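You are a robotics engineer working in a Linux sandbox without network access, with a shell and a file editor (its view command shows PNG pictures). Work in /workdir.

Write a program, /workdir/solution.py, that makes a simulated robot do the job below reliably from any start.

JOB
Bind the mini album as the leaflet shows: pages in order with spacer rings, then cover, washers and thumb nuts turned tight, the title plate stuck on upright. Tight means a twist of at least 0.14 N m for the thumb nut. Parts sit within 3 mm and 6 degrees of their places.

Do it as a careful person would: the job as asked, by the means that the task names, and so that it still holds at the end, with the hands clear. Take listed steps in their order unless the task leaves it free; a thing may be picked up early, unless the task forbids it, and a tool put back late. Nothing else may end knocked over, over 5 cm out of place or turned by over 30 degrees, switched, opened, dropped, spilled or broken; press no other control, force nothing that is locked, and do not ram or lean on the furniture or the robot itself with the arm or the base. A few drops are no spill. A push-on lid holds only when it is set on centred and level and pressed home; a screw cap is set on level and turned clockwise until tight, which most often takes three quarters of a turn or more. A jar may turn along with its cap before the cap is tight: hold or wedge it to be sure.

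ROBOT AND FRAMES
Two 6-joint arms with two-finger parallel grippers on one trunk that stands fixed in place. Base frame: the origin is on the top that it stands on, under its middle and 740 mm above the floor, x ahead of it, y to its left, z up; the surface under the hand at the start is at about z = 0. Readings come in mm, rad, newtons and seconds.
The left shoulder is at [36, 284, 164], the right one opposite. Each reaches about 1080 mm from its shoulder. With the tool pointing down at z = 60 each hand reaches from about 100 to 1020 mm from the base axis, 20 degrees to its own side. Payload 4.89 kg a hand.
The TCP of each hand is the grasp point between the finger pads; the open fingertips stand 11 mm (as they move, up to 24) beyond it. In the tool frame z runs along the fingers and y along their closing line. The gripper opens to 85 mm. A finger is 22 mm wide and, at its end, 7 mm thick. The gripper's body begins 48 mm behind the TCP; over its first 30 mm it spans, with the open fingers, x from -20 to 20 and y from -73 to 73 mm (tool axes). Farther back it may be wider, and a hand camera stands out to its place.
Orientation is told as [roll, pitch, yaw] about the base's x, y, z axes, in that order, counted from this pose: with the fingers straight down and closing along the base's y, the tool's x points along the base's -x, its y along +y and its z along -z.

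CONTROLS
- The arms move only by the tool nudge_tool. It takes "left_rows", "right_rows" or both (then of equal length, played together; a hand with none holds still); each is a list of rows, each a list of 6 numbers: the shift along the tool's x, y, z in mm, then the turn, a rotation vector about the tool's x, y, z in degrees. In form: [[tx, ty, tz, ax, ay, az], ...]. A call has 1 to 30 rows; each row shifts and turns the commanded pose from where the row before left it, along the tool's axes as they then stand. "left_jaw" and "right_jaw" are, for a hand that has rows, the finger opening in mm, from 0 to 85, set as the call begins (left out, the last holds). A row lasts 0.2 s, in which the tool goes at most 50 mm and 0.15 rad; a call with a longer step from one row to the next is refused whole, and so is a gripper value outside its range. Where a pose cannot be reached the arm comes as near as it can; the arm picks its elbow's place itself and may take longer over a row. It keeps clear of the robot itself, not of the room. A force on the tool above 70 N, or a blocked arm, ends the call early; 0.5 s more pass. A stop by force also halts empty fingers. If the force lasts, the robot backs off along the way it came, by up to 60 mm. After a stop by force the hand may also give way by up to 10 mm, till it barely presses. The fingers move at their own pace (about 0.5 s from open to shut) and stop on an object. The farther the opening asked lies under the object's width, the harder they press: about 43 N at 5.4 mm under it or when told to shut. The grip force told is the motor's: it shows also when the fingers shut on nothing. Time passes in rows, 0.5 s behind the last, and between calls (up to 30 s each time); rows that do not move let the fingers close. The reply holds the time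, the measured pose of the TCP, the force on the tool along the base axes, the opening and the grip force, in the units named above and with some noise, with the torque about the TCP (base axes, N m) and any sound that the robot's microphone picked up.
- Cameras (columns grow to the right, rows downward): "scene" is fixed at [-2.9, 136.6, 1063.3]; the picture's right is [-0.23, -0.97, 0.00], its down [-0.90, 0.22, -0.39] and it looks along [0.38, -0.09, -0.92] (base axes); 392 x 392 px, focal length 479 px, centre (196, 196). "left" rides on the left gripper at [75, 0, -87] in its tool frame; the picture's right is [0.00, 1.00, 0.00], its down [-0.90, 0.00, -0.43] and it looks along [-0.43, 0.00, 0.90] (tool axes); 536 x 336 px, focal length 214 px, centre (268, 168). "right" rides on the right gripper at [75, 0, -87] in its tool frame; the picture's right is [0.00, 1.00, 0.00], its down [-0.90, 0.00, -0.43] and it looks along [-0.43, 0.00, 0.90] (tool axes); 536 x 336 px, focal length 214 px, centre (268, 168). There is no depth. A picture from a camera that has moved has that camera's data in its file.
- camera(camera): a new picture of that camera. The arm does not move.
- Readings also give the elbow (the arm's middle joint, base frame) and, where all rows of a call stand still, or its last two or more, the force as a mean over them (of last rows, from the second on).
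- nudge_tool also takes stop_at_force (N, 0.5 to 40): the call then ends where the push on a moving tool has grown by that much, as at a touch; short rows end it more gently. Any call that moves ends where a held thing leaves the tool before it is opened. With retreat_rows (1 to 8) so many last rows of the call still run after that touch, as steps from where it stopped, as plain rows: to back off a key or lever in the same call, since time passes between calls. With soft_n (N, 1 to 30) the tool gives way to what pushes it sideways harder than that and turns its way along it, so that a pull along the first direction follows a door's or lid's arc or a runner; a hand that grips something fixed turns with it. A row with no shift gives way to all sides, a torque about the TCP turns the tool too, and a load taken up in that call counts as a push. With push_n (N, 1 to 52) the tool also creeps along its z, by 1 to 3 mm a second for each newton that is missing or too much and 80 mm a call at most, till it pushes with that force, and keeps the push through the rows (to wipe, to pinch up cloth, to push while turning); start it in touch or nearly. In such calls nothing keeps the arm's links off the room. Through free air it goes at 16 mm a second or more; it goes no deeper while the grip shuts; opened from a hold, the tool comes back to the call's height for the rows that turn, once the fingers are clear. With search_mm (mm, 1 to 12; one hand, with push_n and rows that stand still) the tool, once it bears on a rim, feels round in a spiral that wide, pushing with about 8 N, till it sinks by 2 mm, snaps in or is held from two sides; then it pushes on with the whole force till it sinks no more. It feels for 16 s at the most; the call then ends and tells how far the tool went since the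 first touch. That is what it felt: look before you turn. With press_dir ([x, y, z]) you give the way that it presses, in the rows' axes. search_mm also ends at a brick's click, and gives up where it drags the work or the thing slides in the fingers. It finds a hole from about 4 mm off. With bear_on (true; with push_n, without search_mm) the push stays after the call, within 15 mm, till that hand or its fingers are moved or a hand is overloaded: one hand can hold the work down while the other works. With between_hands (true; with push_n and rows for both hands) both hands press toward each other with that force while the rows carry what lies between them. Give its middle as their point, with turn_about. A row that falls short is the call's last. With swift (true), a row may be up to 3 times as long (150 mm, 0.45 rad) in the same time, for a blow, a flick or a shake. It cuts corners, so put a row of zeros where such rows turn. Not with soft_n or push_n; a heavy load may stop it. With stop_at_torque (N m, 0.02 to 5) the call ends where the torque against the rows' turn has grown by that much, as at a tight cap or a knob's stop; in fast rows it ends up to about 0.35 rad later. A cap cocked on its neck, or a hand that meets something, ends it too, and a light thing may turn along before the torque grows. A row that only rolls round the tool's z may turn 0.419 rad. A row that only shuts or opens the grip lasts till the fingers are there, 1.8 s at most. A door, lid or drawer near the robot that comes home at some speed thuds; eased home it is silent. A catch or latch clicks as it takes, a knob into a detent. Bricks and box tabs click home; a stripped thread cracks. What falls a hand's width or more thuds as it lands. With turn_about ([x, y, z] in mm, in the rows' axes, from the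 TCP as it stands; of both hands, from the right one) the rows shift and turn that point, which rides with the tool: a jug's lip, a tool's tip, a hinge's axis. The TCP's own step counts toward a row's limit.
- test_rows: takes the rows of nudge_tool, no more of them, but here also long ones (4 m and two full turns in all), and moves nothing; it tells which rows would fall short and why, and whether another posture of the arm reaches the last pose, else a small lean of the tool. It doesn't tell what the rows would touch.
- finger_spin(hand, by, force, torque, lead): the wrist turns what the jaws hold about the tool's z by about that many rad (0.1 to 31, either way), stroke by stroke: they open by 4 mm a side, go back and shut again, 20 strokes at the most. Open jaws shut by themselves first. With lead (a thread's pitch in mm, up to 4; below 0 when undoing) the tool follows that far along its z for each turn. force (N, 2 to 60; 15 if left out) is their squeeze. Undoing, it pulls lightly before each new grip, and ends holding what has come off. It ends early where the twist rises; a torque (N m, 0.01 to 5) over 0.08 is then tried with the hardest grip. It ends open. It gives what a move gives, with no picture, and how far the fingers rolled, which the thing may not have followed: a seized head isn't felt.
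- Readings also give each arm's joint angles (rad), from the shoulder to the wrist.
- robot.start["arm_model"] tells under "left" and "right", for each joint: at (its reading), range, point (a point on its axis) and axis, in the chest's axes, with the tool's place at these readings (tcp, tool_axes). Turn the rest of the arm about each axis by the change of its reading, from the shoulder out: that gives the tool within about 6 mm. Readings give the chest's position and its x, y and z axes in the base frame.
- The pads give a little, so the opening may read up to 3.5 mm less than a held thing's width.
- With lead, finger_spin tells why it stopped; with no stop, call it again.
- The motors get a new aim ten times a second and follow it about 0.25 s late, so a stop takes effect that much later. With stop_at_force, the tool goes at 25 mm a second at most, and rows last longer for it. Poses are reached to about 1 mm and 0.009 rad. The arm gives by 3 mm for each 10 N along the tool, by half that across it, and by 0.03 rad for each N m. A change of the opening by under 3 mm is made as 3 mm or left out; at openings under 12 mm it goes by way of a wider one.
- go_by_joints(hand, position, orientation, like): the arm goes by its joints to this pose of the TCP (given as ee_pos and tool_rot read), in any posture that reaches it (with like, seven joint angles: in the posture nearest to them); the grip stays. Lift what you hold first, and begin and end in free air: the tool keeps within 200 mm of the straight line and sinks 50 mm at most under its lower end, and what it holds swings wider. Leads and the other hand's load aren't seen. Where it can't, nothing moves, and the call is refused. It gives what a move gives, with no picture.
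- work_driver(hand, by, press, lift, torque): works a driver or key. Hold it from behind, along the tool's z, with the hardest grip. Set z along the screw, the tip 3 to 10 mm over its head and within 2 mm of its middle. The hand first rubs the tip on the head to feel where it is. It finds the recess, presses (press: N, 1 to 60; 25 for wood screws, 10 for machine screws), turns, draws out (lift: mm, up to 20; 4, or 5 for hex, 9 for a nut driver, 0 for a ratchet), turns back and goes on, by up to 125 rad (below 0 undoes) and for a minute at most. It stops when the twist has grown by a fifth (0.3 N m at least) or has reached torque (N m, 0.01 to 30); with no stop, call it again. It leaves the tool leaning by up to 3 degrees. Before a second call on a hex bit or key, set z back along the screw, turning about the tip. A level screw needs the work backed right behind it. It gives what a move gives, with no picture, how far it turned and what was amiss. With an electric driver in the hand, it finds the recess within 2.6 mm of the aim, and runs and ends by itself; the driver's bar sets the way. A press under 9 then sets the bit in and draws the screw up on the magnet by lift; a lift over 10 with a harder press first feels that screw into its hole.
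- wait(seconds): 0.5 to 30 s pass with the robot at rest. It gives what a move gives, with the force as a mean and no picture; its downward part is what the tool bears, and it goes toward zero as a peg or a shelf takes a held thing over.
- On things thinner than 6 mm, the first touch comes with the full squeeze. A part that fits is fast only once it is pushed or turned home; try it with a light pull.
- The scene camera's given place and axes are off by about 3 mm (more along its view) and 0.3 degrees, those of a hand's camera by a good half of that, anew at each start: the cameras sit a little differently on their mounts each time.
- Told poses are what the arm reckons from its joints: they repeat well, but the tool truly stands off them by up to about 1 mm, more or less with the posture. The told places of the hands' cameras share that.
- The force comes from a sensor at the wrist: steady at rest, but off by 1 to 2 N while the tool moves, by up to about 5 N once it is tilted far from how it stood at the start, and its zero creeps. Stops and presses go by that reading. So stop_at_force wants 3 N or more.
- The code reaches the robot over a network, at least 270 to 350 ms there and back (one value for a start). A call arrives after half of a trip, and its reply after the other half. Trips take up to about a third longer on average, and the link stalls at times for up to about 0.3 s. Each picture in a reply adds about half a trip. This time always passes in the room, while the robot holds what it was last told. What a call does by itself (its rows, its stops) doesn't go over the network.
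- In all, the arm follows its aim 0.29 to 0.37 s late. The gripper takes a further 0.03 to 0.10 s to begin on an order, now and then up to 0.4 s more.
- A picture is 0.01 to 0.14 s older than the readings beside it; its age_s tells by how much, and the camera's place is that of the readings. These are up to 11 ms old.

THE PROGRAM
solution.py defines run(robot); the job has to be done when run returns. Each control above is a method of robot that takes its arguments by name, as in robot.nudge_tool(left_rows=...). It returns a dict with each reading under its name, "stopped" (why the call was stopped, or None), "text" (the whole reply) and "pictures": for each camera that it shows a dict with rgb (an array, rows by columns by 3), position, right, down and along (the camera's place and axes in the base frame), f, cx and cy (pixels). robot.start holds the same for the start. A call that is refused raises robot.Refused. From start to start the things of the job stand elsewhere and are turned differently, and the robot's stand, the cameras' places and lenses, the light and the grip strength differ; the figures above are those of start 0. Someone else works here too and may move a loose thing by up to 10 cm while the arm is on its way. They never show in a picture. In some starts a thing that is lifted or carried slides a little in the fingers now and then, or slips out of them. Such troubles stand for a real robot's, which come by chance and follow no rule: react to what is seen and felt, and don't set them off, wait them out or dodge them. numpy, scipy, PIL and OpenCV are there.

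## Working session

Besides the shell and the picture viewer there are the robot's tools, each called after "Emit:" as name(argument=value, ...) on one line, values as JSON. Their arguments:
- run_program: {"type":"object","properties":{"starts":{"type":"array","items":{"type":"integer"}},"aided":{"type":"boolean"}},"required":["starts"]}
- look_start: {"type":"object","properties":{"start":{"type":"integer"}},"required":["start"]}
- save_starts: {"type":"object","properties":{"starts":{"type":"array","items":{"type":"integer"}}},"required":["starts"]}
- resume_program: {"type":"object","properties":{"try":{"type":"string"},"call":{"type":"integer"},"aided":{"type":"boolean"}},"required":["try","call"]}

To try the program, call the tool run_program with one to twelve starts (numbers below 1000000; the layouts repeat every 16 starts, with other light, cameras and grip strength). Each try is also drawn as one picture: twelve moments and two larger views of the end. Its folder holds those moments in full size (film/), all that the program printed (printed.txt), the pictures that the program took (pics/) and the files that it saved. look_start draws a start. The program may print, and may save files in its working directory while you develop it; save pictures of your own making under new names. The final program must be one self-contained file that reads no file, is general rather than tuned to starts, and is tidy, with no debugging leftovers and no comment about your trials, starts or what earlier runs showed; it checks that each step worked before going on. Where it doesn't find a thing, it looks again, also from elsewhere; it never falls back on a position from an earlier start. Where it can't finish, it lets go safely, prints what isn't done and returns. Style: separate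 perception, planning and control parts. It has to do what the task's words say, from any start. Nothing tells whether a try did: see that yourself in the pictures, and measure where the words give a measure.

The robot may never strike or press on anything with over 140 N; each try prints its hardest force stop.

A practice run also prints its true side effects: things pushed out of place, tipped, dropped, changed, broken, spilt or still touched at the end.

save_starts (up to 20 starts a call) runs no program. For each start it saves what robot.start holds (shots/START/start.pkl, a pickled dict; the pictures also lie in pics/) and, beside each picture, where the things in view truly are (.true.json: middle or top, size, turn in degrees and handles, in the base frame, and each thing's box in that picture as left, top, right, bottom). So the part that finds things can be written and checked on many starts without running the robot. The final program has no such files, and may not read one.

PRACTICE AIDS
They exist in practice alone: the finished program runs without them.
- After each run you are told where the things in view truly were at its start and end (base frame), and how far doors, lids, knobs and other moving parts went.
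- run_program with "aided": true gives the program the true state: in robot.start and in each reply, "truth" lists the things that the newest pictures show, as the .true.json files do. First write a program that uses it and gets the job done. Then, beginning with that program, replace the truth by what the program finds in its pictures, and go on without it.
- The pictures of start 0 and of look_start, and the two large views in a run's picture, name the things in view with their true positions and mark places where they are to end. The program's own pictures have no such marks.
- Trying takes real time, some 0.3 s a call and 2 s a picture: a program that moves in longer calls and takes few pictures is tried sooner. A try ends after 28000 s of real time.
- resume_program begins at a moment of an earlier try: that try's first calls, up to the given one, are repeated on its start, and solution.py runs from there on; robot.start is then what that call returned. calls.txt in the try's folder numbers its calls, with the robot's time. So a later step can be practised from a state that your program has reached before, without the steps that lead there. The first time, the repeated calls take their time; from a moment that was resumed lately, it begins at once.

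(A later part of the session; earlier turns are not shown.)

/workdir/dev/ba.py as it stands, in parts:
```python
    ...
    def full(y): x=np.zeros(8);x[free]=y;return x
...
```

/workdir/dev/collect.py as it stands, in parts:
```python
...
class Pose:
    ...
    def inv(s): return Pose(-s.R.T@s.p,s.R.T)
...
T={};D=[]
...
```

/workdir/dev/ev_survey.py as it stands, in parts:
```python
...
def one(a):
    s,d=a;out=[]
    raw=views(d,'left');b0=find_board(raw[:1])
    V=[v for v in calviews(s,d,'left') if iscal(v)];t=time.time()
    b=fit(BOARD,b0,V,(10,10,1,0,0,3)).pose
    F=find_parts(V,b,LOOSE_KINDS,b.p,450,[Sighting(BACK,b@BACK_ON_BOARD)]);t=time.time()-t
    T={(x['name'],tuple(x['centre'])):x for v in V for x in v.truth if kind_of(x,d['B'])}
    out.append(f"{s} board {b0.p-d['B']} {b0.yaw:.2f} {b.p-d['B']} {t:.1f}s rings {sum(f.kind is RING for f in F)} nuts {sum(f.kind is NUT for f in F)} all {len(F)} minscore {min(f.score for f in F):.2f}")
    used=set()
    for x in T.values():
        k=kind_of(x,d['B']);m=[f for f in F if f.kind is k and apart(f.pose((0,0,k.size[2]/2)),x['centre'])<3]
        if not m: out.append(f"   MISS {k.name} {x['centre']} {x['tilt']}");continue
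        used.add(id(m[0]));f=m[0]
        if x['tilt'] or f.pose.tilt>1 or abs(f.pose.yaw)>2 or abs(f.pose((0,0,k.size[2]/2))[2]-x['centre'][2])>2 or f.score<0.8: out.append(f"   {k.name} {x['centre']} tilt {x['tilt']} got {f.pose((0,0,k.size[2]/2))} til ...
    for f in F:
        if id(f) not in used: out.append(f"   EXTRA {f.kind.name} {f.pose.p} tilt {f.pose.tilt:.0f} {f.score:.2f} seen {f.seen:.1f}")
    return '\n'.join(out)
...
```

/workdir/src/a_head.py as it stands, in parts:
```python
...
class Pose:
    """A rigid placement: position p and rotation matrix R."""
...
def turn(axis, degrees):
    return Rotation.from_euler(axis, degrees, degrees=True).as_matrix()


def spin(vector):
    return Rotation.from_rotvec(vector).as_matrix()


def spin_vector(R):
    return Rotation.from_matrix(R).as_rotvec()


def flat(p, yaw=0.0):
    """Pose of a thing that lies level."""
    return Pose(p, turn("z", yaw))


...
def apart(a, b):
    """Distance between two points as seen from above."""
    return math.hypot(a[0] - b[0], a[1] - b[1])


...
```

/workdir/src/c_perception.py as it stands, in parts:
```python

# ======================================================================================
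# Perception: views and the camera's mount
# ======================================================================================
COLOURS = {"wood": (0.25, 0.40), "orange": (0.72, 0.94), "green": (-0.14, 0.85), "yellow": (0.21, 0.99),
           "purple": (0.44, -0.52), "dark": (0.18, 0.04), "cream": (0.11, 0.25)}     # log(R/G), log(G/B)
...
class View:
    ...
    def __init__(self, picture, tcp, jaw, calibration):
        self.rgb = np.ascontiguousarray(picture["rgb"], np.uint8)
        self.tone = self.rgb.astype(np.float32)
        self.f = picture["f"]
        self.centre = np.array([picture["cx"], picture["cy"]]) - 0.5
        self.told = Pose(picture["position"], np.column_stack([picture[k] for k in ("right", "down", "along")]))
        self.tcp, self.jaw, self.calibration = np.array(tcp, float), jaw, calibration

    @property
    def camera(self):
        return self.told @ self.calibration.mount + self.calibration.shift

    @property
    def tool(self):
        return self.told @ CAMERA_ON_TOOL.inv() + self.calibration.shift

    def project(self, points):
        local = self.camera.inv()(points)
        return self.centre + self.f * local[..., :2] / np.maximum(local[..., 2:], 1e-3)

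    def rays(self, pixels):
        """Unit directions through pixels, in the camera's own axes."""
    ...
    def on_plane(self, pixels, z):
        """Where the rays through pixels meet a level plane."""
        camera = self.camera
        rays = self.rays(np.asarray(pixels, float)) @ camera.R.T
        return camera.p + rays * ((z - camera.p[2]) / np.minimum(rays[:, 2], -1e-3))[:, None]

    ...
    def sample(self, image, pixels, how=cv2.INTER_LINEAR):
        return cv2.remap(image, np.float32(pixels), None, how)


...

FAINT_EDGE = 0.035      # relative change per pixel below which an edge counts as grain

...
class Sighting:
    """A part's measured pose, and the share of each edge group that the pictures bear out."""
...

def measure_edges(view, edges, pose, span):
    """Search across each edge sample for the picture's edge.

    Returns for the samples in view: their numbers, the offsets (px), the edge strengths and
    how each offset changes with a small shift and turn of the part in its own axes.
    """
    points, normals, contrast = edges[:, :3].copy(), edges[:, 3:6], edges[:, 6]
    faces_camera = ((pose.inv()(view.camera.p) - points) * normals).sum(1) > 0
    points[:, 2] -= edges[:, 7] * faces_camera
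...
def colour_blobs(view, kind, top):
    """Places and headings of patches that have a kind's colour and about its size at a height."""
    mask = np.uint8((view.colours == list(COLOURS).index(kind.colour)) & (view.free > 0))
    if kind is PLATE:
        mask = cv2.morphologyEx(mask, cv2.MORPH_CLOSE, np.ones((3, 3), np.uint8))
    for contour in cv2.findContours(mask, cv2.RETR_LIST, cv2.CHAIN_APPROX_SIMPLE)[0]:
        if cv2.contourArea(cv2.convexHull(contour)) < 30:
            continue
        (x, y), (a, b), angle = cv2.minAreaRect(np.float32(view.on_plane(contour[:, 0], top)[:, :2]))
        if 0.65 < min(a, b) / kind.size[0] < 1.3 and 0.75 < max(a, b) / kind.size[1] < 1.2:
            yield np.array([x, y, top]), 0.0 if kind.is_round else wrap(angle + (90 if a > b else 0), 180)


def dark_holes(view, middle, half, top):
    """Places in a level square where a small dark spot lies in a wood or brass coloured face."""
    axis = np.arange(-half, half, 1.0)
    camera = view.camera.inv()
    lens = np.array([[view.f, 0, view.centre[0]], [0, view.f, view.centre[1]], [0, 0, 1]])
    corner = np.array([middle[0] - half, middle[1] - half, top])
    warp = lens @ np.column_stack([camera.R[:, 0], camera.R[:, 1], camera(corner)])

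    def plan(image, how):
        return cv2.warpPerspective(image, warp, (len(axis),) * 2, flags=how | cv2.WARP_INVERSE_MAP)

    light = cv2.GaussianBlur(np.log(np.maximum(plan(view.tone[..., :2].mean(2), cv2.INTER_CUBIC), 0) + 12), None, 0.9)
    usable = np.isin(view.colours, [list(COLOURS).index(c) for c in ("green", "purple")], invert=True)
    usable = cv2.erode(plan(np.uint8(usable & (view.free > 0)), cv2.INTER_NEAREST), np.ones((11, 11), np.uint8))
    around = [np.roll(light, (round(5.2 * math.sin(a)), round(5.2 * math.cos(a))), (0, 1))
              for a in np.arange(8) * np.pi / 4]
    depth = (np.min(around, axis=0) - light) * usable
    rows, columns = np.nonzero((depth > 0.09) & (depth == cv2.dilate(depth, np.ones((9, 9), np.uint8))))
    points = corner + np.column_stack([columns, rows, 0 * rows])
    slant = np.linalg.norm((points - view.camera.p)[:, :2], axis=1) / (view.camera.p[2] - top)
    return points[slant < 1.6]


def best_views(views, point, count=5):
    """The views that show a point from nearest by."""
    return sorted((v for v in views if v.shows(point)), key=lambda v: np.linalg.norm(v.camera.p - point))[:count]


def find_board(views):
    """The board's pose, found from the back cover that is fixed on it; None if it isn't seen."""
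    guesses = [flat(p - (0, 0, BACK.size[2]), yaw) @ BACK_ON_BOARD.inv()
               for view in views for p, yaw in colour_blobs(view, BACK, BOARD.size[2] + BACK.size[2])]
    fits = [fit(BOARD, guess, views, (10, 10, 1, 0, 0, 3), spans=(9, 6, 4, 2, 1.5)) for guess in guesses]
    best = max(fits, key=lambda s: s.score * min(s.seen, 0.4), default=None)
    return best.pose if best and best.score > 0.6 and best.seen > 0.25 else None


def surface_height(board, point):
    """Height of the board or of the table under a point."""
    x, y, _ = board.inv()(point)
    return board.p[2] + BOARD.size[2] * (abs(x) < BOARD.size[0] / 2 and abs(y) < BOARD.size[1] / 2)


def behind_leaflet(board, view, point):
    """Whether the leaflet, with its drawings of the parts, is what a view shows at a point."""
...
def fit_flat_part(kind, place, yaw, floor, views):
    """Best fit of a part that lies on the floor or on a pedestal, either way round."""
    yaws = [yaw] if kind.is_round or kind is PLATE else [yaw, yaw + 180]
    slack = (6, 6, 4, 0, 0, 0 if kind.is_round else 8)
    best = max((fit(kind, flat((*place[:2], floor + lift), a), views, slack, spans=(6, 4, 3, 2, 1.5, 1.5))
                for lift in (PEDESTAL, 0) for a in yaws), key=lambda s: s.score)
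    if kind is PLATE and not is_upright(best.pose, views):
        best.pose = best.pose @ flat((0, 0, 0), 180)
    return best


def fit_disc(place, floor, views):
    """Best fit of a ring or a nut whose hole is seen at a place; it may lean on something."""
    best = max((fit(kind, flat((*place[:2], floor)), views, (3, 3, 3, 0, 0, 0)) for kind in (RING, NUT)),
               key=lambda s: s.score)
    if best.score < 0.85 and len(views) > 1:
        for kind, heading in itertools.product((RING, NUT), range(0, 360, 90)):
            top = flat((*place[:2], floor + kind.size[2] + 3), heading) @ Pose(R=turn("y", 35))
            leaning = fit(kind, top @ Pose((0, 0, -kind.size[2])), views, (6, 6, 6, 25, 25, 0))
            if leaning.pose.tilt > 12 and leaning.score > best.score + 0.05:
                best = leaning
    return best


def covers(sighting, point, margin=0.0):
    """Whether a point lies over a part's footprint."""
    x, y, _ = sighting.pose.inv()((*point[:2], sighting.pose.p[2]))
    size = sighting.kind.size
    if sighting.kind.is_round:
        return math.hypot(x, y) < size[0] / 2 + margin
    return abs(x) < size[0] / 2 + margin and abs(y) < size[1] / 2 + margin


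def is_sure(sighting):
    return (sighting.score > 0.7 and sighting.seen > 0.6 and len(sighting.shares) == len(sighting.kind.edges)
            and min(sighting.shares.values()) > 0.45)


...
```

View /workdir/view/a.png

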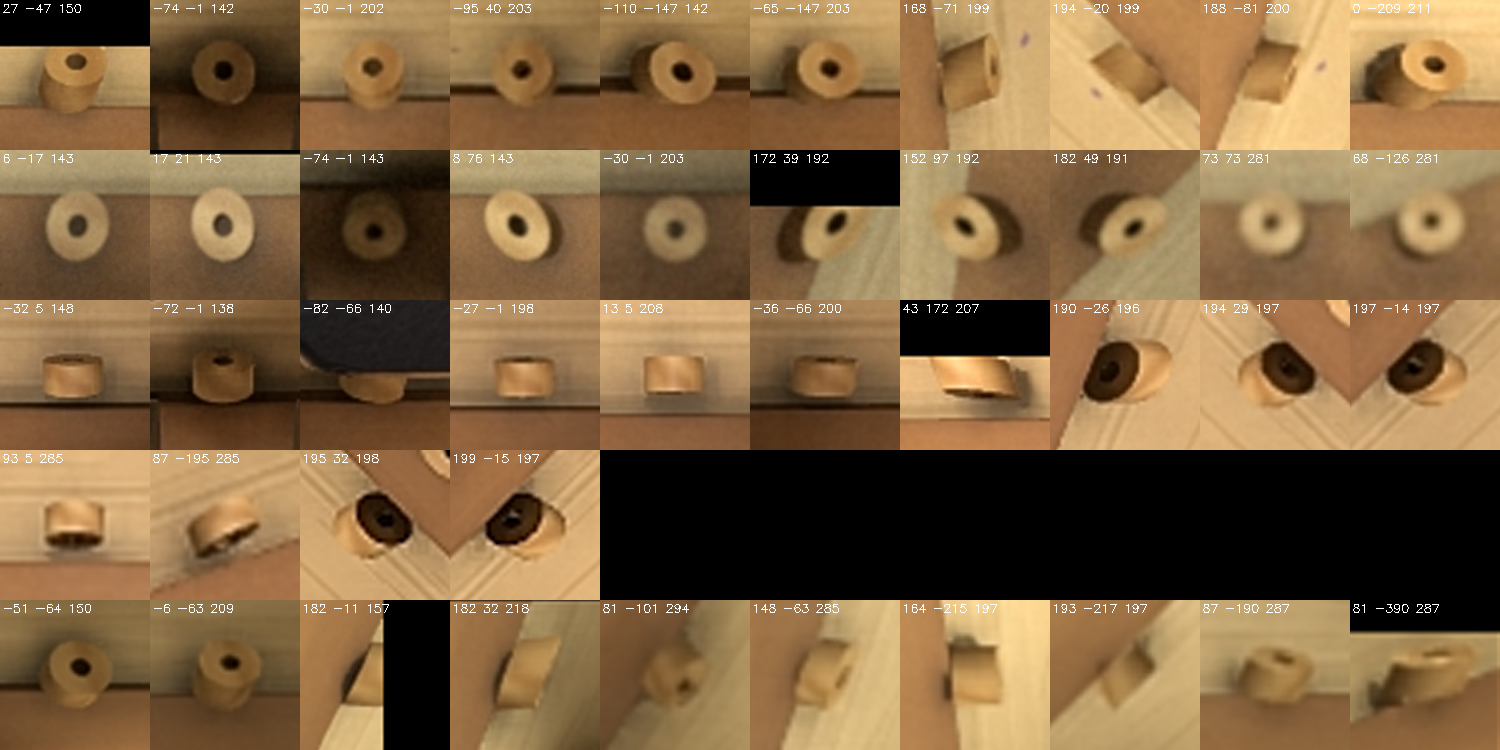

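```bash
cd /workdir; cat > src/b_kit.py <<'E'


# ======================================================================================
# The kit: shapes of the parts, and the order that the leaflet shows
# ======================================================================================

BRIGHT, DARK, EITHER = 1, -1, 0     # how the inside of an edge compares with its outside
EDGE = np.dtype([("point", float, 3), ("normal", float, 3), ("tangent", float, 3),
                 ("contrast", float), ("wall", float), ("group", "U8")])


def level_edges(group, points, normals, z, contrast, wall=0):
    """Samples of level edges, with outward normals and the height of the wall below them."""
    return np.array([((x, y, z), (nx, ny, 0), (-ny, nx, 0), contrast, wall, group)
                     for (x, y), (nx, ny) in zip(points, normals)], EDGE)


def circle(group, radius, z, contrast, count, middle=(0, 0)):
    angles = (np.arange(count) + 0.5) * 2 * np.pi / count
    normals = np.column_stack([np.cos(angles), np.sin(angles)])
    return level_edges(group, np.add(middle, radius * normals), normals, z, contrast)


def rectangle(group, x0, x1, half_y, z, contrast, wall=0, corner=4, pitch=2.0, near_side=True):
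    xs = np.linspace(x0 + corner, x1 - corner, int((x1 - x0) / pitch))
    ys = np.linspace(corner - half_y, half_y - corner, int(half_y / pitch))
    samples = [((x, s * half_y), (0, s)) for x in xs for s in (-1, 1)] + [((x1, y), (1, 0)) for y in ys]
    if near_side:
        samples += [((x0, y), (-1, 0)) for y in ys]
    return level_edges(group, *zip(*samples), z, contrast, wall)


@dataclass(eq=False)
class Kind:
    """A kind of part: how it looks, how it is taken and where it sits in the album."""
    name: str
    size: tuple                 # extent along x, along y, height
    edges: list
    colour: str = ""
    count: int = 1
    is_round: bool = False
    waviness: float = 0.0       # how far its edges may seem to stray from the samples
    grip_x: float = 0.0         # where the fingers take it, and how wide it is there
    grip_width: float = 0.0
    grip_tips: float = 0.0      # height of the fingertips over its underside
    squeeze: float = 8.0        # how far under its width the jaw is set
    seat_x: float = 0.0         # its origin's distance ahead of the posts when it is bound
    rise: float = 0.0           # how much it adds to the stack

    def edges_seen_from(self, eye):
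        """Edge samples for an eye given in the part's frame."""
        edges = np.concatenate(self.edges)
        edges["point"][:, 2] -= edges["wall"] * (((eye - edges["point"]) * edges["normal"]).sum(1) > 0)
        return edges


class Cylinder(Kind):
    """A ring or a nut, which may lie on either face, lean, or stand on its rim."""

    def edges_seen_from(self, eye):
        edges, height = np.concatenate(self.edges), self.size[2]
        toward = eye - (0, 0, height / 2)
        toward /= np.linalg.norm(toward)
        rim = edges[edges["group"] == "rim"]
        if abs(toward[2]) < 0.3:
            edges = rim[abs(rim["normal"] @ toward) > 0.5]
        if abs(toward[2]) < 0.8:
            foot = rim[rim["normal"] @ toward > 0.3]
            foot["point"][:, 2] = 0
            side = np.cross((0, 0, 1), toward)
            side /= np.linalg.norm(side)
            flanks = np.array([(s * side * self.size[0] / 2 + (0, 0, z * height), s * side, (0, 0, 1), EITHER, 0, "rim")
                               for s in (-1, 1) for z in (0.2, 0.4, 0.6, 0.8)], EDGE)
            edges = np.concatenate([edges, foot[::2], flanks])
        if toward[2] < 0:
            edges["point"][:, 2] = height - edges["point"][:, 2]
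        return edges


POST_Y = 42.0
HOLE_RADIUS = 2.65


def page(colour):
    edges = [rectangle("photo", -17.0, 5.0, 41.6, 11, BRIGHT, corner=2),
             rectangle("outline", -22, 27.1, 60, 3, EITHER, wall=3, pitch=2.5, near_side=False),
             *(circle("hole", HOLE_RADIUS, 3, DARK, 12, (19, y)) for y in (-POST_Y, POST_Y))]
    return Kind(colour + " page", (56, 120, 11), edges, colour,
                grip_x=-6.0, grip_width=24, grip_tips=4.8, seat_x=-19.0, rise=2.9)


def disc(shape, name, width, height, rim, **more):
    edges = [circle("rim", rim, height, EITHER, 32), circle("hole", HOLE_RADIUS, height, DARK, 12)]
    return shape(name, (width, width, height), edges, is_round=True, grip_width=width, rise=height, **more)


PAGES = [page(colour) for colour in ("orange", "green", "yellow", "purple")]
RING = disc(Cylinder, "spacer ring", 16, 8, 8.05, count=8, grip_tips=2.0)
NUT = disc(Cylinder, "thumb nut", 20, 12, 10.25, count=2, grip_tips=3.0)
WASHER = disc(Kind, "washer", 24, 3, 11.8, count=2, grip_tips=-1.0, colour="orange", waviness=0.7)
FRAME_X = -8.5
COVER = Kind("cover", (57, 124, 3.5),
             [rectangle("outline", -28.5, 28.5, 62, 3.5, DARK, wall=3.5, pitch=2.5),
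              *(rectangle("frame", FRAME_X - 10.2 - d, FRAME_X + 10.2 + d, 26.1 + d, 3.5, contrast)
                for d, contrast in ((0.8, BRIGHT), (-0.8, DARK)))],
             "dark", waviness=0.4, grip_width=57, grip_tips=-3, squeeze=3, seat_x=-19.5, rise=3.5)
PLATE = Kind("title plate", (22, 54, 6), [rectangle("label", -9.6, 9.6, 25.5, 6, BRIGHT, pitch=1.5)],
             "cream", waviness=0.3, grip_width=22, grip_tips=1.5, squeeze=0.9, seat_x=COVER.seat_x + FRAME_X, rise=6)
BACK = Kind("back cover", (57, 124, 3.7), [rectangle("outline", -28.5, 28.5, 62, 3.7, DARK, wall=2, pitch=1.5)],
            "dark", seat_x=-19.5, rise=3.7)
BOARD = Kind("board", (330, 660, 8), [rectangle("outline", -165, 165, 330, 8, DARK, wall=6, corner=15, pitch=8)])
LOOSE_KINDS = PAGES + [COVER, PLATE, WASHER, NUT, RING]

BACK_ON_BOARD = Pose((15.5, 0, 8))
PEDESTAL = 8.0                      # height of the blocks that the flat parts are laid out on
LEAFLET_FOOT, LEAFLET_HALF_WIDTH = 165.0, 210.0     # in the board's frame
LEAFLET_RUN, LEAFLET_HEIGHT = 193.0, 265.0
E
python3 - <<'E'
s=open('src/c_perception.py').read()
a=s.index('def measure_edges');b=s.index('# ======================================================================================\n# Perception: finding things')
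s=s[:a]+'''def measure_edges(view, kind, pose, span, skip):
    """Search across each of a part's edge samples for the picture's edge.

    Returns for the samples in view: their groups, the offsets (px), the edge strengths and how
    each offset changes with a small shift and turn of the part in its own axes.
    """
    placed = view.camera.inv() @ pose
    edges = kind.edges_seen_from(placed.inv().p)
    local = placed(edges["point"])
    depth = np.maximum(local[:, 2:], 1.0)
    pixels = view.centre + view.f * local[:, :2] / depth
    slopes = view.f / depth[:, None] * (placed.R.T[None, :, :2] - placed.R[2][None, :, None] * (local / depth)[:, None, :2])
    along = np.einsum("ni,nij->nj", edges["tangent"], slopes)
    along /= np.linalg.norm(along, axis=1, keepdims=True) + 1e-9
    across = along[:, ::-1] * [1, -1]
    across *= np.sign(np.einsum("ni,nij,nj->n", edges["normal"], slopes, across))[:, None]

    steps = np.arange(-math.ceil(2 * span) - 2, math.ceil(2 * span) + 3) / 2
    line = pixels[:, None] + steps[:, None] * across[:, None]
    free = view.sample(view.free, line, cv2.INTER_NEAREST) > 0
    inside = free[:, abs(steps) <= 1.5].all(1) & (edges["group"] != skip)
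    left, middle, right = (view.sample(view.tone, line + s * along[:, None], cv2.INTER_CUBIC) for s in (-0.8, 0, 0.8))
    profile = (left + middle + right) / 3
    fall = profile[:, :-2] - profile[:, 2:]
    change, sideways = np.linalg.norm(fall, axis=2), np.linalg.norm(left - right, axis=2)[:, 1:-1] / 1.6
    strength = change / (np.linalg.norm(profile.mean(1), axis=1)[:, None] + 30)
    strength *= (edges["contrast"][:, None] * fall.sum(2) >= 0) & free[:, 1:-1]

    before, here, after = strength[:, :-2], strength[:, 1:-1], strength[:, 2:]
    merit = here * (here >= before) * (here > after) / (1 + (steps[2:-2] / span) ** 2)
    pick = np.arange(len(edges)), merit.argmax(1)
    bend = np.maximum(2 * here[pick] - before[pick] - after[pick], 1e-6)
    offsets = steps[2:-2][pick[1]] + np.clip((after[pick] - before[pick]) / bend, -1, 1) / 4
    is_edge = (merit[pick] > 0) & (sideways < 0.7 * change)[:, 1:-1][pick]
    pull = np.einsum("nij,nj->ni", slopes, across)
    jacobian = np.hstack([pull, np.cross(edges["point"], pull)])
    return edges["group"][inside], offsets[inside], (here[pick] * is_edge)[inside], jacobian[inside]


def fit(kind, guess, views, slack, spans=(4, 3, 2, 2), skip=""):
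    """Refine a part's pose; slack says how far it may be off along and about its own axes."""
    stiffness = 1 / np.maximum(np.r_[slack[:3], np.radians(slack[3:])], 1e-5) ** 2
    pose = guess
    for span in (*spans, 2.5):
        groups, offsets, strengths, jacobian = map(
            np.concatenate, zip(*[measure_edges(view, kind, pose, span, skip) for view in views]))
        if len(groups) < 8:
            return Sighting(kind, guess)
        moved = guess.inv() @ pose
        moved = np.r_[moved.p, spin_vector(moved.R)]
        trust = np.clip(strengths / (3 * FAINT_EDGE), 0, 1) ** 2
        step = np.zeros(6)
        for scale in (span, span / 2, span / 3, span / 4):
            weights = trust / (1 + ((offsets - jacobian @ step) / scale) ** 2) ** 2
            step = np.linalg.solve((jacobian.T * weights) @ jacobian + np.diag(stiffness),
                                   (jacobian.T * weights) @ offsets - stiffness * moved)
        pose = pose @ Pose(step[:3], spin(step[3:]))
    tolerance = 0.8 + kind.waviness * np.linalg.norm(jacobian[:, :3], axis=1)
    agrees = (abs(offsets - jacobian @ step) < tolerance) & (strengths > FAINT_EDGE)
    shares = {str(g): float(agrees[groups == g].mean()) for g in set(groups) if (groups == g).sum() >= 6}
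    return Sighting(kind, pose, shares, len(groups) / sum(map(len, kind.edges)))


'''+s[b:]
s=s.replace("FAINT_EDGE = 0.035 ","FAINT_EDGE = 0.025 ")
s=s.replace('''    @property
    def score(self):''','''    @property
    def middle(self):
        return self.pose((0, 0, self.kind.size[2] / 2))

    @property
    def score(self):''')
a=s.index('def dark_holes');b=s.index('def best_views')
s=s[:a]+'''def plan_view(view, image, middle, half, z, how=cv2.INTER_LINEAR):
    """An image of a view, redrawn as a level square seen from above: x by columns, y by rows, 1 mm each."""
    camera = view.camera.inv()
    lens = np.array([[view.f, 0, view.centre[0]], [0, view.f, view.centre[1]], [0, 0, 1]])
    warp = lens @ np.column_stack([camera.R[:, 0], camera.R[:, 1], camera((middle[0] - half, middle[1] - half, z))])
    return cv2.warpPerspective(image, warp, (2 * half, 2 * half), flags=how | cv2.WARP_INVERSE_MAP)


def peaks(response, floor, view, middle, half, z):
    """Places of a plan's local maxima that the view doesn't see at too flat an angle."""
    rows, columns = np.nonzero((response > floor) & (response == cv2.dilate(response, np.ones((11, 11), np.uint8))))
    points = np.column_stack([middle[0] - half + columns, middle[1] - half + rows, np.full(len(rows), z)])
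    return points[np.linalg.norm((points - view.camera.p)[:, :2], axis=1) < 1.6 * (view.camera.p[2] - z)]


def is_coloured(view, *names):
    return np.float32(np.isin(view.colours, [list(COLOURS).index(name) for name in names]) & (view.free > 0))


def dark_holes(view, middle, half, z):
    """Places where a small dark spot lies in a wood or brass coloured face."""
    light = np.log(np.maximum(plan_view(view, view.tone[..., :2].mean(2), middle, half, z, cv2.INTER_CUBIC), 0) + 12)
    light = cv2.GaussianBlur(light, None, 0.9)
    face = plan_view(view, is_coloured(view, "wood", "yellow", "cream"), middle, half, z)
    around = [np.roll(light, (round(5.2 * math.sin(a)), round(5.2 * math.cos(a))), (0, 1))
              for a in np.arange(8) * np.pi / 4]
    return peaks((np.min(around, axis=0) - light) * (cv2.blur(face, (13, 13)) > 0.7), 0.09, view, middle, half, z)


def odd_spots(view, middle, half, z):
    """Places where something of a ring's size stands out from plain wood."""
    light = plan_view(view, np.uint8(80 * np.log((view.tone.mean(2) + 12) / 12)), middle, half, z)
    oddness = cv2.GaussianBlur(np.float32(cv2.absdiff(light, cv2.medianBlur(light, 35))) / 80, None, 4)
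    wood = cv2.blur(plan_view(view, is_coloured(view, "wood", "yellow"), middle, half, z), (35, 35))
    return peaks(oddness * (wood > 0.85), 0.07, view, middle, half, z)


'''+s[b:]
s=s.replace("mask = np.uint8((view.colours == list(COLOURS).index(kind.colour)) & (view.free > 0))","mask = np.uint8(is_coloured(view, kind.colour))")
s=s.replace("spans=(9, 6, 4, 2, 1.5))","spans=(9, 6, 4, 2))").replace("spans=(6, 4, 3, 2, 1.5, 1.5))","spans=(6, 4, 3, 2))")
a=s.index('def fit_disc');b=s.index('def covers')
s=s[:a]+'''def fit_lying_disc(place, floor, views):
    """Best fit of a ring or a nut that lies on its face with its hole at a place."""
    return max((fit(kind, flat((*place[:2], floor)), views, (3, 3, 3, 0, 0, 0)) for kind in (RING, NUT)),
               key=lambda s: s.score)


def fit_tilted_disc(place, floor, views):
    """Best fit of a ring or a nut near a place that leans on something or stands on its rim."""
    fits = []
    axes = [(45, heading) for heading in range(0, 360, 60)] + [(90, heading) for heading in range(0, 180, 36)]
    for kind, (tilt, heading) in itertools.product((RING, NUT), axes):
        middle = flat((*place[:2], floor + kind.size[0] / 2), heading) @ Pose(R=turn("y", tilt))
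        fits.append(fit(kind, middle @ Pose((0, 0, -kind.size[2] / 2)), views, (6, 6, 6, 25, 25, 0), spans=(4, 3)))
    fits = [fit(s.kind, s.pose, views, (3, 3, 3, 15, 15, 0)) for s in sorted(fits, key=lambda s: -s.score)[:4]]
    return max(fits, key=lambda s: s.score * (1 < s.middle[2] - floor < s.kind.size[0]))


'''+s[b:]
a=s.index('def is_sure')
s=s[:a]+'''def is_sure(sighting, least=0.6):
    return sighting.score > least and sighting.seen > 0.6 and min(sighting.shares.values()) > least - 0.2


def find_parts(views, board, kinds, middle, half, known=(), tilted=False):
    """Loose parts of some kinds in a square around a point, apart from the known things."""
    found = []
    top = board.p[2] + BOARD.size[2]

    def is_new(point):
        return (max(abs(point[:2] - middle[:2])) < half
                and not any(covers(s, point, 2) for s in [*known, *found]))

    def witnesses(point):
        return best_views([v for v in views if not behind_leaflet(board, v, point)], point)

    def try_spots(detect, height, fit_disc, most):
        spots = [view.on_plane([view.project(p)], surface_height(board, p) + height)[0]
                 for view in views for p in detect(view, middle, half + 20, top + height - 4)
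                 if not behind_leaflet(board, view, p)]
        spots = np.array([p for p in spots if is_new(p)]).reshape(-1, 3)
        close = np.linalg.norm(spots[:, None, :2] - spots[:, :2], axis=2) < 6
        tried = []
        for near in sorted(close, key=lambda row: -row.sum()):
            place = spots[near].mean(0)
            if len(tried) < most and is_new(place) and all(apart(place, p) > 6 for p in tried) \\
                    and 0 < len(witnesses(place)) <= 3 * near.sum():
                tried.append(place)
                sighting = fit_disc(place, surface_height(board, place), witnesses(place))
                if is_sure(sighting) and is_new(sighting.middle):
                    found.append(sighting)

    for kind in (k for k in LOOSE_KINDS if k in kinds and k.colour):
        for view in views:
            for place, yaw in colour_blobs(view, kind, top + PEDESTAL / 2 + kind.rise):
                if is_new(place) and not behind_leaflet(board, view, place) and witnesses(place):
                    sighting = fit_flat_part(kind, place, yaw, surface_height(board, place), witnesses(place))
                    if is_sure(sighting, 0.5):
                        found.append(sighting)
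    if RING in kinds or NUT in kinds:
        try_spots(dark_holes, 9, fit_lying_disc, 60)
        if tilted:
            try_spots(dark_holes, 11, fit_tilted_disc, 6)
            try_spots(odd_spots, 8, fit_tilted_disc, 10)
    return found
'''
open('src/c_perception.py','w').write(s)
s=open('dev/ev_survey.py').read()
s=s.replace("[Sighting(BACK,b@BACK_ON_BOARD)]);t=","[Sighting(BACK,b@BACK_ON_BOARD)],tilted=len(sys.argv)>1);t=")
s=s.replace("        if id(f) not in used:","        if id(f) not in used and not(f.kind is NUT and f.score>0.8 and abs(f.pose.p[0]-b.p[0])<300):")
s=s.replace("or f.score<0.8:","or f.score<0.7:").replace("board {b0.p-d['B']} {b0.yaw:.2f} {b.p-d['B']}","")
open('dev/ev_survey.py','w').write(s)
E
python3 dev/ev_survey.py 1
```

```text
1  14.5s rings 8 nuts 2 all 23 minscore 0.52
   EXTRA title plate [ 439.68 -270.73    1.28] tilt 0 0.52 seen 5.0
   EXTRA title plate [ 386.51 -254.78    1.08] tilt 0 0.53 seen 4.7
   EXTRA title plate [ 256.31 -275.14   -5.72] tilt 0 0.69 seen 3.9
   EXTRA title plate [321.65 440.1    0.58] tilt 0 0.59 seen 4.6
   EXTRA title plate [354.83 439.85   0.8 ] tilt 0 0.61 seen 5.0
2  14.4s rings 8 nuts 2 all 18 minscore 0.81
3  13.2s rings 8 nuts 2 all 19 minscore 0.57
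   EXTRA title plate [132.32  19.8    2.48] tilt 0 0.57 seen 3.8
5  13.5s rings 7 nuts 2 all 17 minscore 0.81
   MISS spacer ring [132.0, 219.0, 8.0] 34
6  14.1s rings 7 nuts 2 all 17 minscore 0.83
   MISS spacer ring [183.0, 81.0, 8.0] 40
7  14.5s rings 8 nuts 2 all 18 minscore 0.72
   EXTRA thumb nut [482.47  70.1    7.27] tilt 0 0.79 seen 6.2
9  14.8s rings 7 nuts 2 all 17 minscore 0.85
   MISS spacer ring [131.0, 28.0, 8.0] 90
10  15.6s rings 9 nuts 2 all 21 minscore 0.53
   EXTRA title plate [ 257.94 -276.14   -7.33] tilt 0 0.72 seen 3.8
   EXTRA title plate [323.96 440.33   1.52] tilt 0 0.53 seen 4.8
   EXTRA spacer ring [ 433.5  -296.64    2.61] tilt 57 0.61 seen 4.7
11  13.8s rings 8 nuts 2 all 18 minscore 0.75
   EXTRA thumb nut [139.59 102.56   7.2 ] tilt 0 0.76 seen 5.8
12  16.4s rings 8 nuts 2 all 19 minscore 0.51
   EXTRA title plate [249.57 438.84   1.46] tilt 0 0.51 seen 4.3
13  15.6s rings 8 nuts 2 all 18 minscore 0.78
14  17.4s rings 8 nuts 2 all 18 minscore 0.73
15  15.6s rings 7 nuts 2 all 17 minscore 0.81
   MISS spacer ring [185.0, 276.0, 8.0] 47
18  17.8s rings 8 nuts 2 all 18 minscore 0.83
```

```bash
cd /workdir; ls; ls src dev; cat src/a_head.py src/b_kit.py
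```

```text
dev
pics
runs
shots
solution.py
src
start0
view
dev:
avg.pkl
ba.py
base.py
cal.pkl
collect.py
data.py
ev_survey.py
exp1.py
exp2.py
lg.sh
lib.py
mont.py

src:
a_head.py
b_kit.py
c_perception.py
"""Bind the mini album: pages and spacer rings, cover, washers, thumb nuts, title plate.

Lengths are in mm and angles in degrees unless a name says otherwise.  A part's frame has its
origin in the middle of its underside, z up and x toward the bound edge.
"""
import functools
import itertools
import math
from dataclasses import dataclass, field

import cv2
import numpy as np
from scipy import ndimage
from scipy.optimize import least_squares
from scipy.spatial.transform import Rotation


# ======================================================================================
# Geometry
# ======================================================================================

class Pose:
    """A rigid placement: position p and rotation matrix R."""

    def __init__(self, p=(0, 0, 0), R=None):
        self.p = np.array(p, float)
        self.R = np.eye(3) if R is None else R

    def __matmul__(self, other):
        return Pose(self.p + self.R @ other.p, self.R @ other.R)

    def __add__(self, shift):
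        return Pose(self.p + shift, self.R)

    def __call__(self, points):
        return np.asarray(points, float) @ self.R.T + self.p

    def inv(self):
        return Pose(-self.R.T @ self.p, self.R.T)

    def at_height(self, z):
        return Pose((self.p[0], self.p[1], z), self.R)

    @property
    def yaw(self):
        """Heading of the y axis, which is the closing line for a tool."""
        return math.degrees(math.atan2(-self.R[0, 1], self.R[1, 1]))

    @property
    def tilt(self):
        return math.degrees(math.acos(min(1.0, abs(self.R[2, 2]))))


def turn(axis, degrees):
    return Rotation.from_euler(axis, degrees, degrees=True).as_matrix()


def spin(vector):
    return Rotation.from_rotvec(vector).as_matrix()


def spin_vector(R):
    return Rotation.from_matrix(R).as_rotvec()


def flat(p, yaw=0.0):
    """Pose of a thing that lies level."""
    return Pose(p, turn("z", yaw))


def wrap(degrees, period=360.0):
    return (degrees + period / 2) % period - period / 2


def apart(a, b):
    """Distance between two points as seen from above."""
    return math.hypot(a[0] - b[0], a[1] - b[1])


# ======================================================================================
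# The hand
# ======================================================================================

FINGERS_DOWN = np.diag([-1.0, 1.0, -1.0])
CAMERA_ON_TOOL = Pose((75, 0, -87), turn("y", -25.5) @ turn("z", 90))
PALM_ROW = 296                                  # the palm fills the picture below this row
CLEAR_GAZE = np.array([-0.14, 0.0, 0.99])       # middle of the view that the fingers leave free


def tool(p, yaw=0.0, lean=0.0, roll=0.0):
    """Tool pose with the fingers down; a positive lean swings the tips away from the camera."""
    return Pose(p, turn("z", yaw) @ turn("y", -lean) @ turn("x", roll) @ FINGERS_DOWN)


def tip_length(jaw):
    """How far the fingertips stand beyond the TCP at an opening."""
    return float(np.interp(jaw, [0, 16, 24, 40, 57, 70, 85], [24.1, 24.5, 24.1, 22.6, 19.8, 16.3, 11]))


def finger_sections(jaw):
    """Cross sections of one finger from tip to palm: (z, half width in x, inner y, outer y)."""
    tip, face = tip_length(jaw), jaw / 2
    return [(tip, 11, face, face + 7.5), (tip - 16, 11, face, face + 8), (tip - 20, 11, face, face + 15),
            (tip - 38, 12, face, face + 25), (tip - 48, 19, face * 0.9, face + 33),
            (-80, 20, 8, max(face + 33, 68))]


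# ======================================================================================
# The kit: shapes of the parts, and the order that the leaflet shows
# ======================================================================================

BRIGHT, DARK, EITHER = 1, -1, 0     # how the inside of an edge compares with its outside
EDGE = np.dtype([("point", float, 3), ("normal", float, 3), ("tangent", float, 3),
                 ("contrast", float), ("wall", float), ("group", "U8")])


def level_edges(group, points, normals, z, contrast, wall=0):
    """Samples of level edges, with outward normals and the height of the wall below them."""
    return np.array([((x, y, z), (nx, ny, 0), (-ny, nx, 0), contrast, wall, group)
                     for (x, y), (nx, ny) in zip(points, normals)], EDGE)


def circle(group, radius, z, contrast, count, middle=(0, 0)):
    angles = (np.arange(count) + 0.5) * 2 * np.pi / count
    normals = np.column_stack([np.cos(angles), np.sin(angles)])
    return level_edges(group, np.add(middle, radius * normals), normals, z, contrast)


def rectangle(group, x0, x1, half_y, z, contrast, wall=0, corner=4, pitch=2.0, near_side=True):
    xs = np.linspace(x0 + corner, x1 - corner, int((x1 - x0) / pitch))
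    ys = np.linspace(corner - half_y, half_y - corner, int(half_y / pitch))
    samples = [((x, s * half_y), (0, s)) for x in xs for s in (-1, 1)] + [((x1, y), (1, 0)) for y in ys]
    if near_side:
        samples += [((x0, y), (-1, 0)) for y in ys]
    return level_edges(group, *zip(*samples), z, contrast, wall)


@dataclass(eq=False)
class Kind:
    """A kind of part: how it looks, how it is taken and where it sits in the album."""
    name: str
    size: tuple                 # extent along x, along y, height
    edges: list
    colour: str = ""
    count: int = 1
    is_round: bool = False
    waviness: float = 0.0       # how far its edges may seem to stray from the samples
    grip_x: float = 0.0         # where the fingers take it, and how wide it is there
    grip_width: float = 0.0
    grip_tips: float = 0.0      # height of the fingertips over its underside
    squeeze: float = 8.0        # how far under its width the jaw is set
    seat_x: float = 0.0         # its origin's distance ahead of the posts when it is bound
    rise: float = 0.0           # how much it adds to the stack

    def edges_seen_from(self, eye):
        """Edge samples for an eye given in the part's frame."""
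        edges = np.concatenate(self.edges)
        edges["point"][:, 2] -= edges["wall"] * (((eye - edges["point"]) * edges["normal"]).sum(1) > 0)
        return edges


class Cylinder(Kind):
    """A ring or a nut, which may lie on either face, lean, or stand on its rim."""

    def edges_seen_from(self, eye):
        edges, height = np.concatenate(self.edges), self.size[2]
        toward = eye - (0, 0, height / 2)
        toward /= np.linalg.norm(toward)
        rim = edges[edges["group"] == "rim"]
        if abs(toward[2]) < 0.3:
            edges = rim[abs(rim["normal"] @ toward) > 0.5]
        if abs(toward[2]) < 0.8:
            foot = rim[rim["normal"] @ toward > 0.3]
            foot["point"][:, 2] = 0
            side = np.cross((0, 0, 1), toward)
            side /= np.linalg.norm(side)
            flanks = np.array([(s * side * self.size[0] / 2 + (0, 0, z * height), s * side, (0, 0, 1), EITHER, 0, "rim")
                               for s in (-1, 1) for z in (0.2, 0.4, 0.6, 0.8)], EDGE)
            edges = np.concatenate([edges, foot[::2], flanks])
        if toward[2] < 0:
            edges["point"][:, 2] = height - edges["point"][:, 2]
        return edges


POST_Y = 42.0
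HOLE_RADIUS = 2.65


def page(colour):
    edges = [rectangle("photo", -17.0, 5.0, 41.6, 11, BRIGHT, corner=2),
             rectangle("outline", -22, 27.1, 60, 3, EITHER, wall=3, pitch=2.5, near_side=False),
             *(circle("hole", HOLE_RADIUS, 3, DARK, 12, (19, y)) for y in (-POST_Y, POST_Y))]
    return Kind(colour + " page", (56, 120, 11), edges, colour,
                grip_x=-6.0, grip_width=24, grip_tips=4.8, seat_x=-19.0, rise=2.9)


def disc(shape, name, width, height, rim, **more):
    edges = [circle("rim", rim, height, EITHER, 32), circle("hole", HOLE_RADIUS, height, DARK, 12)]
    return shape(name, (width, width, height), edges, is_round=True, grip_width=width, rise=height, **more)


PAGES = [page(colour) for colour in ("orange", "green", "yellow", "purple")]
RING = disc(Cylinder, "spacer ring", 16, 8, 8.05, count=8, grip_tips=2.0)
NUT = disc(Cylinder, "thumb nut", 20, 12, 10.25, count=2, grip_tips=3.0)
WASHER = disc(Kind, "washer", 24, 3, 11.8, count=2, grip_tips=-1.0, colour="orange", waviness=0.7)
FRAME_X = -8.5
COVER = Kind("cover", (57, 124, 3.5),
             [rectangle("outline", -28.5, 28.5, 62, 3.5, DARK, wall=3.5, pitch=2.5),
              *(rectangle("frame", FRAME_X - 10.2 - d, FRAME_X + 10.2 + d, 26.1 + d, 3.5, contrast)
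                for d, contrast in ((0.8, BRIGHT), (-0.8, DARK)))],
             "dark", waviness=0.4, grip_width=57, grip_tips=-3, squeeze=3, seat_x=-19.5, rise=3.5)
PLATE = Kind("title plate", (22, 54, 6), [rectangle("label", -9.6, 9.6, 25.5, 6, BRIGHT, pitch=1.5)],
             "cream", waviness=0.3, grip_width=22, grip_tips=1.5, squeeze=0.9, seat_x=COVER.seat_x + FRAME_X, rise=6)
BACK = Kind("back cover", (57, 124, 3.7), [rectangle("outline", -28.5, 28.5, 62, 3.7, DARK, wall=2, pitch=1.5)],
            "dark", seat_x=-19.5, rise=3.7)
BOARD = Kind("board", (330, 660, 8), [rectangle("outline", -165, 165, 330, 8, DARK, wall=6, corner=15, pitch=8)])
LOOSE_KINDS = PAGES + [COVER, PLATE, WASHER, NUT, RING]

BACK_ON_BOARD = Pose((15.5, 0, 8))
PEDESTAL = 8.0                      # height of the blocks that the flat parts are laid out on
LEAFLET_FOOT, LEAFLET_HALF_WIDTH = 165.0, 210.0     # in the board's frame
LEAFLET_RUN, LEAFLET_HEIGHT = 193.0, 265.0
```

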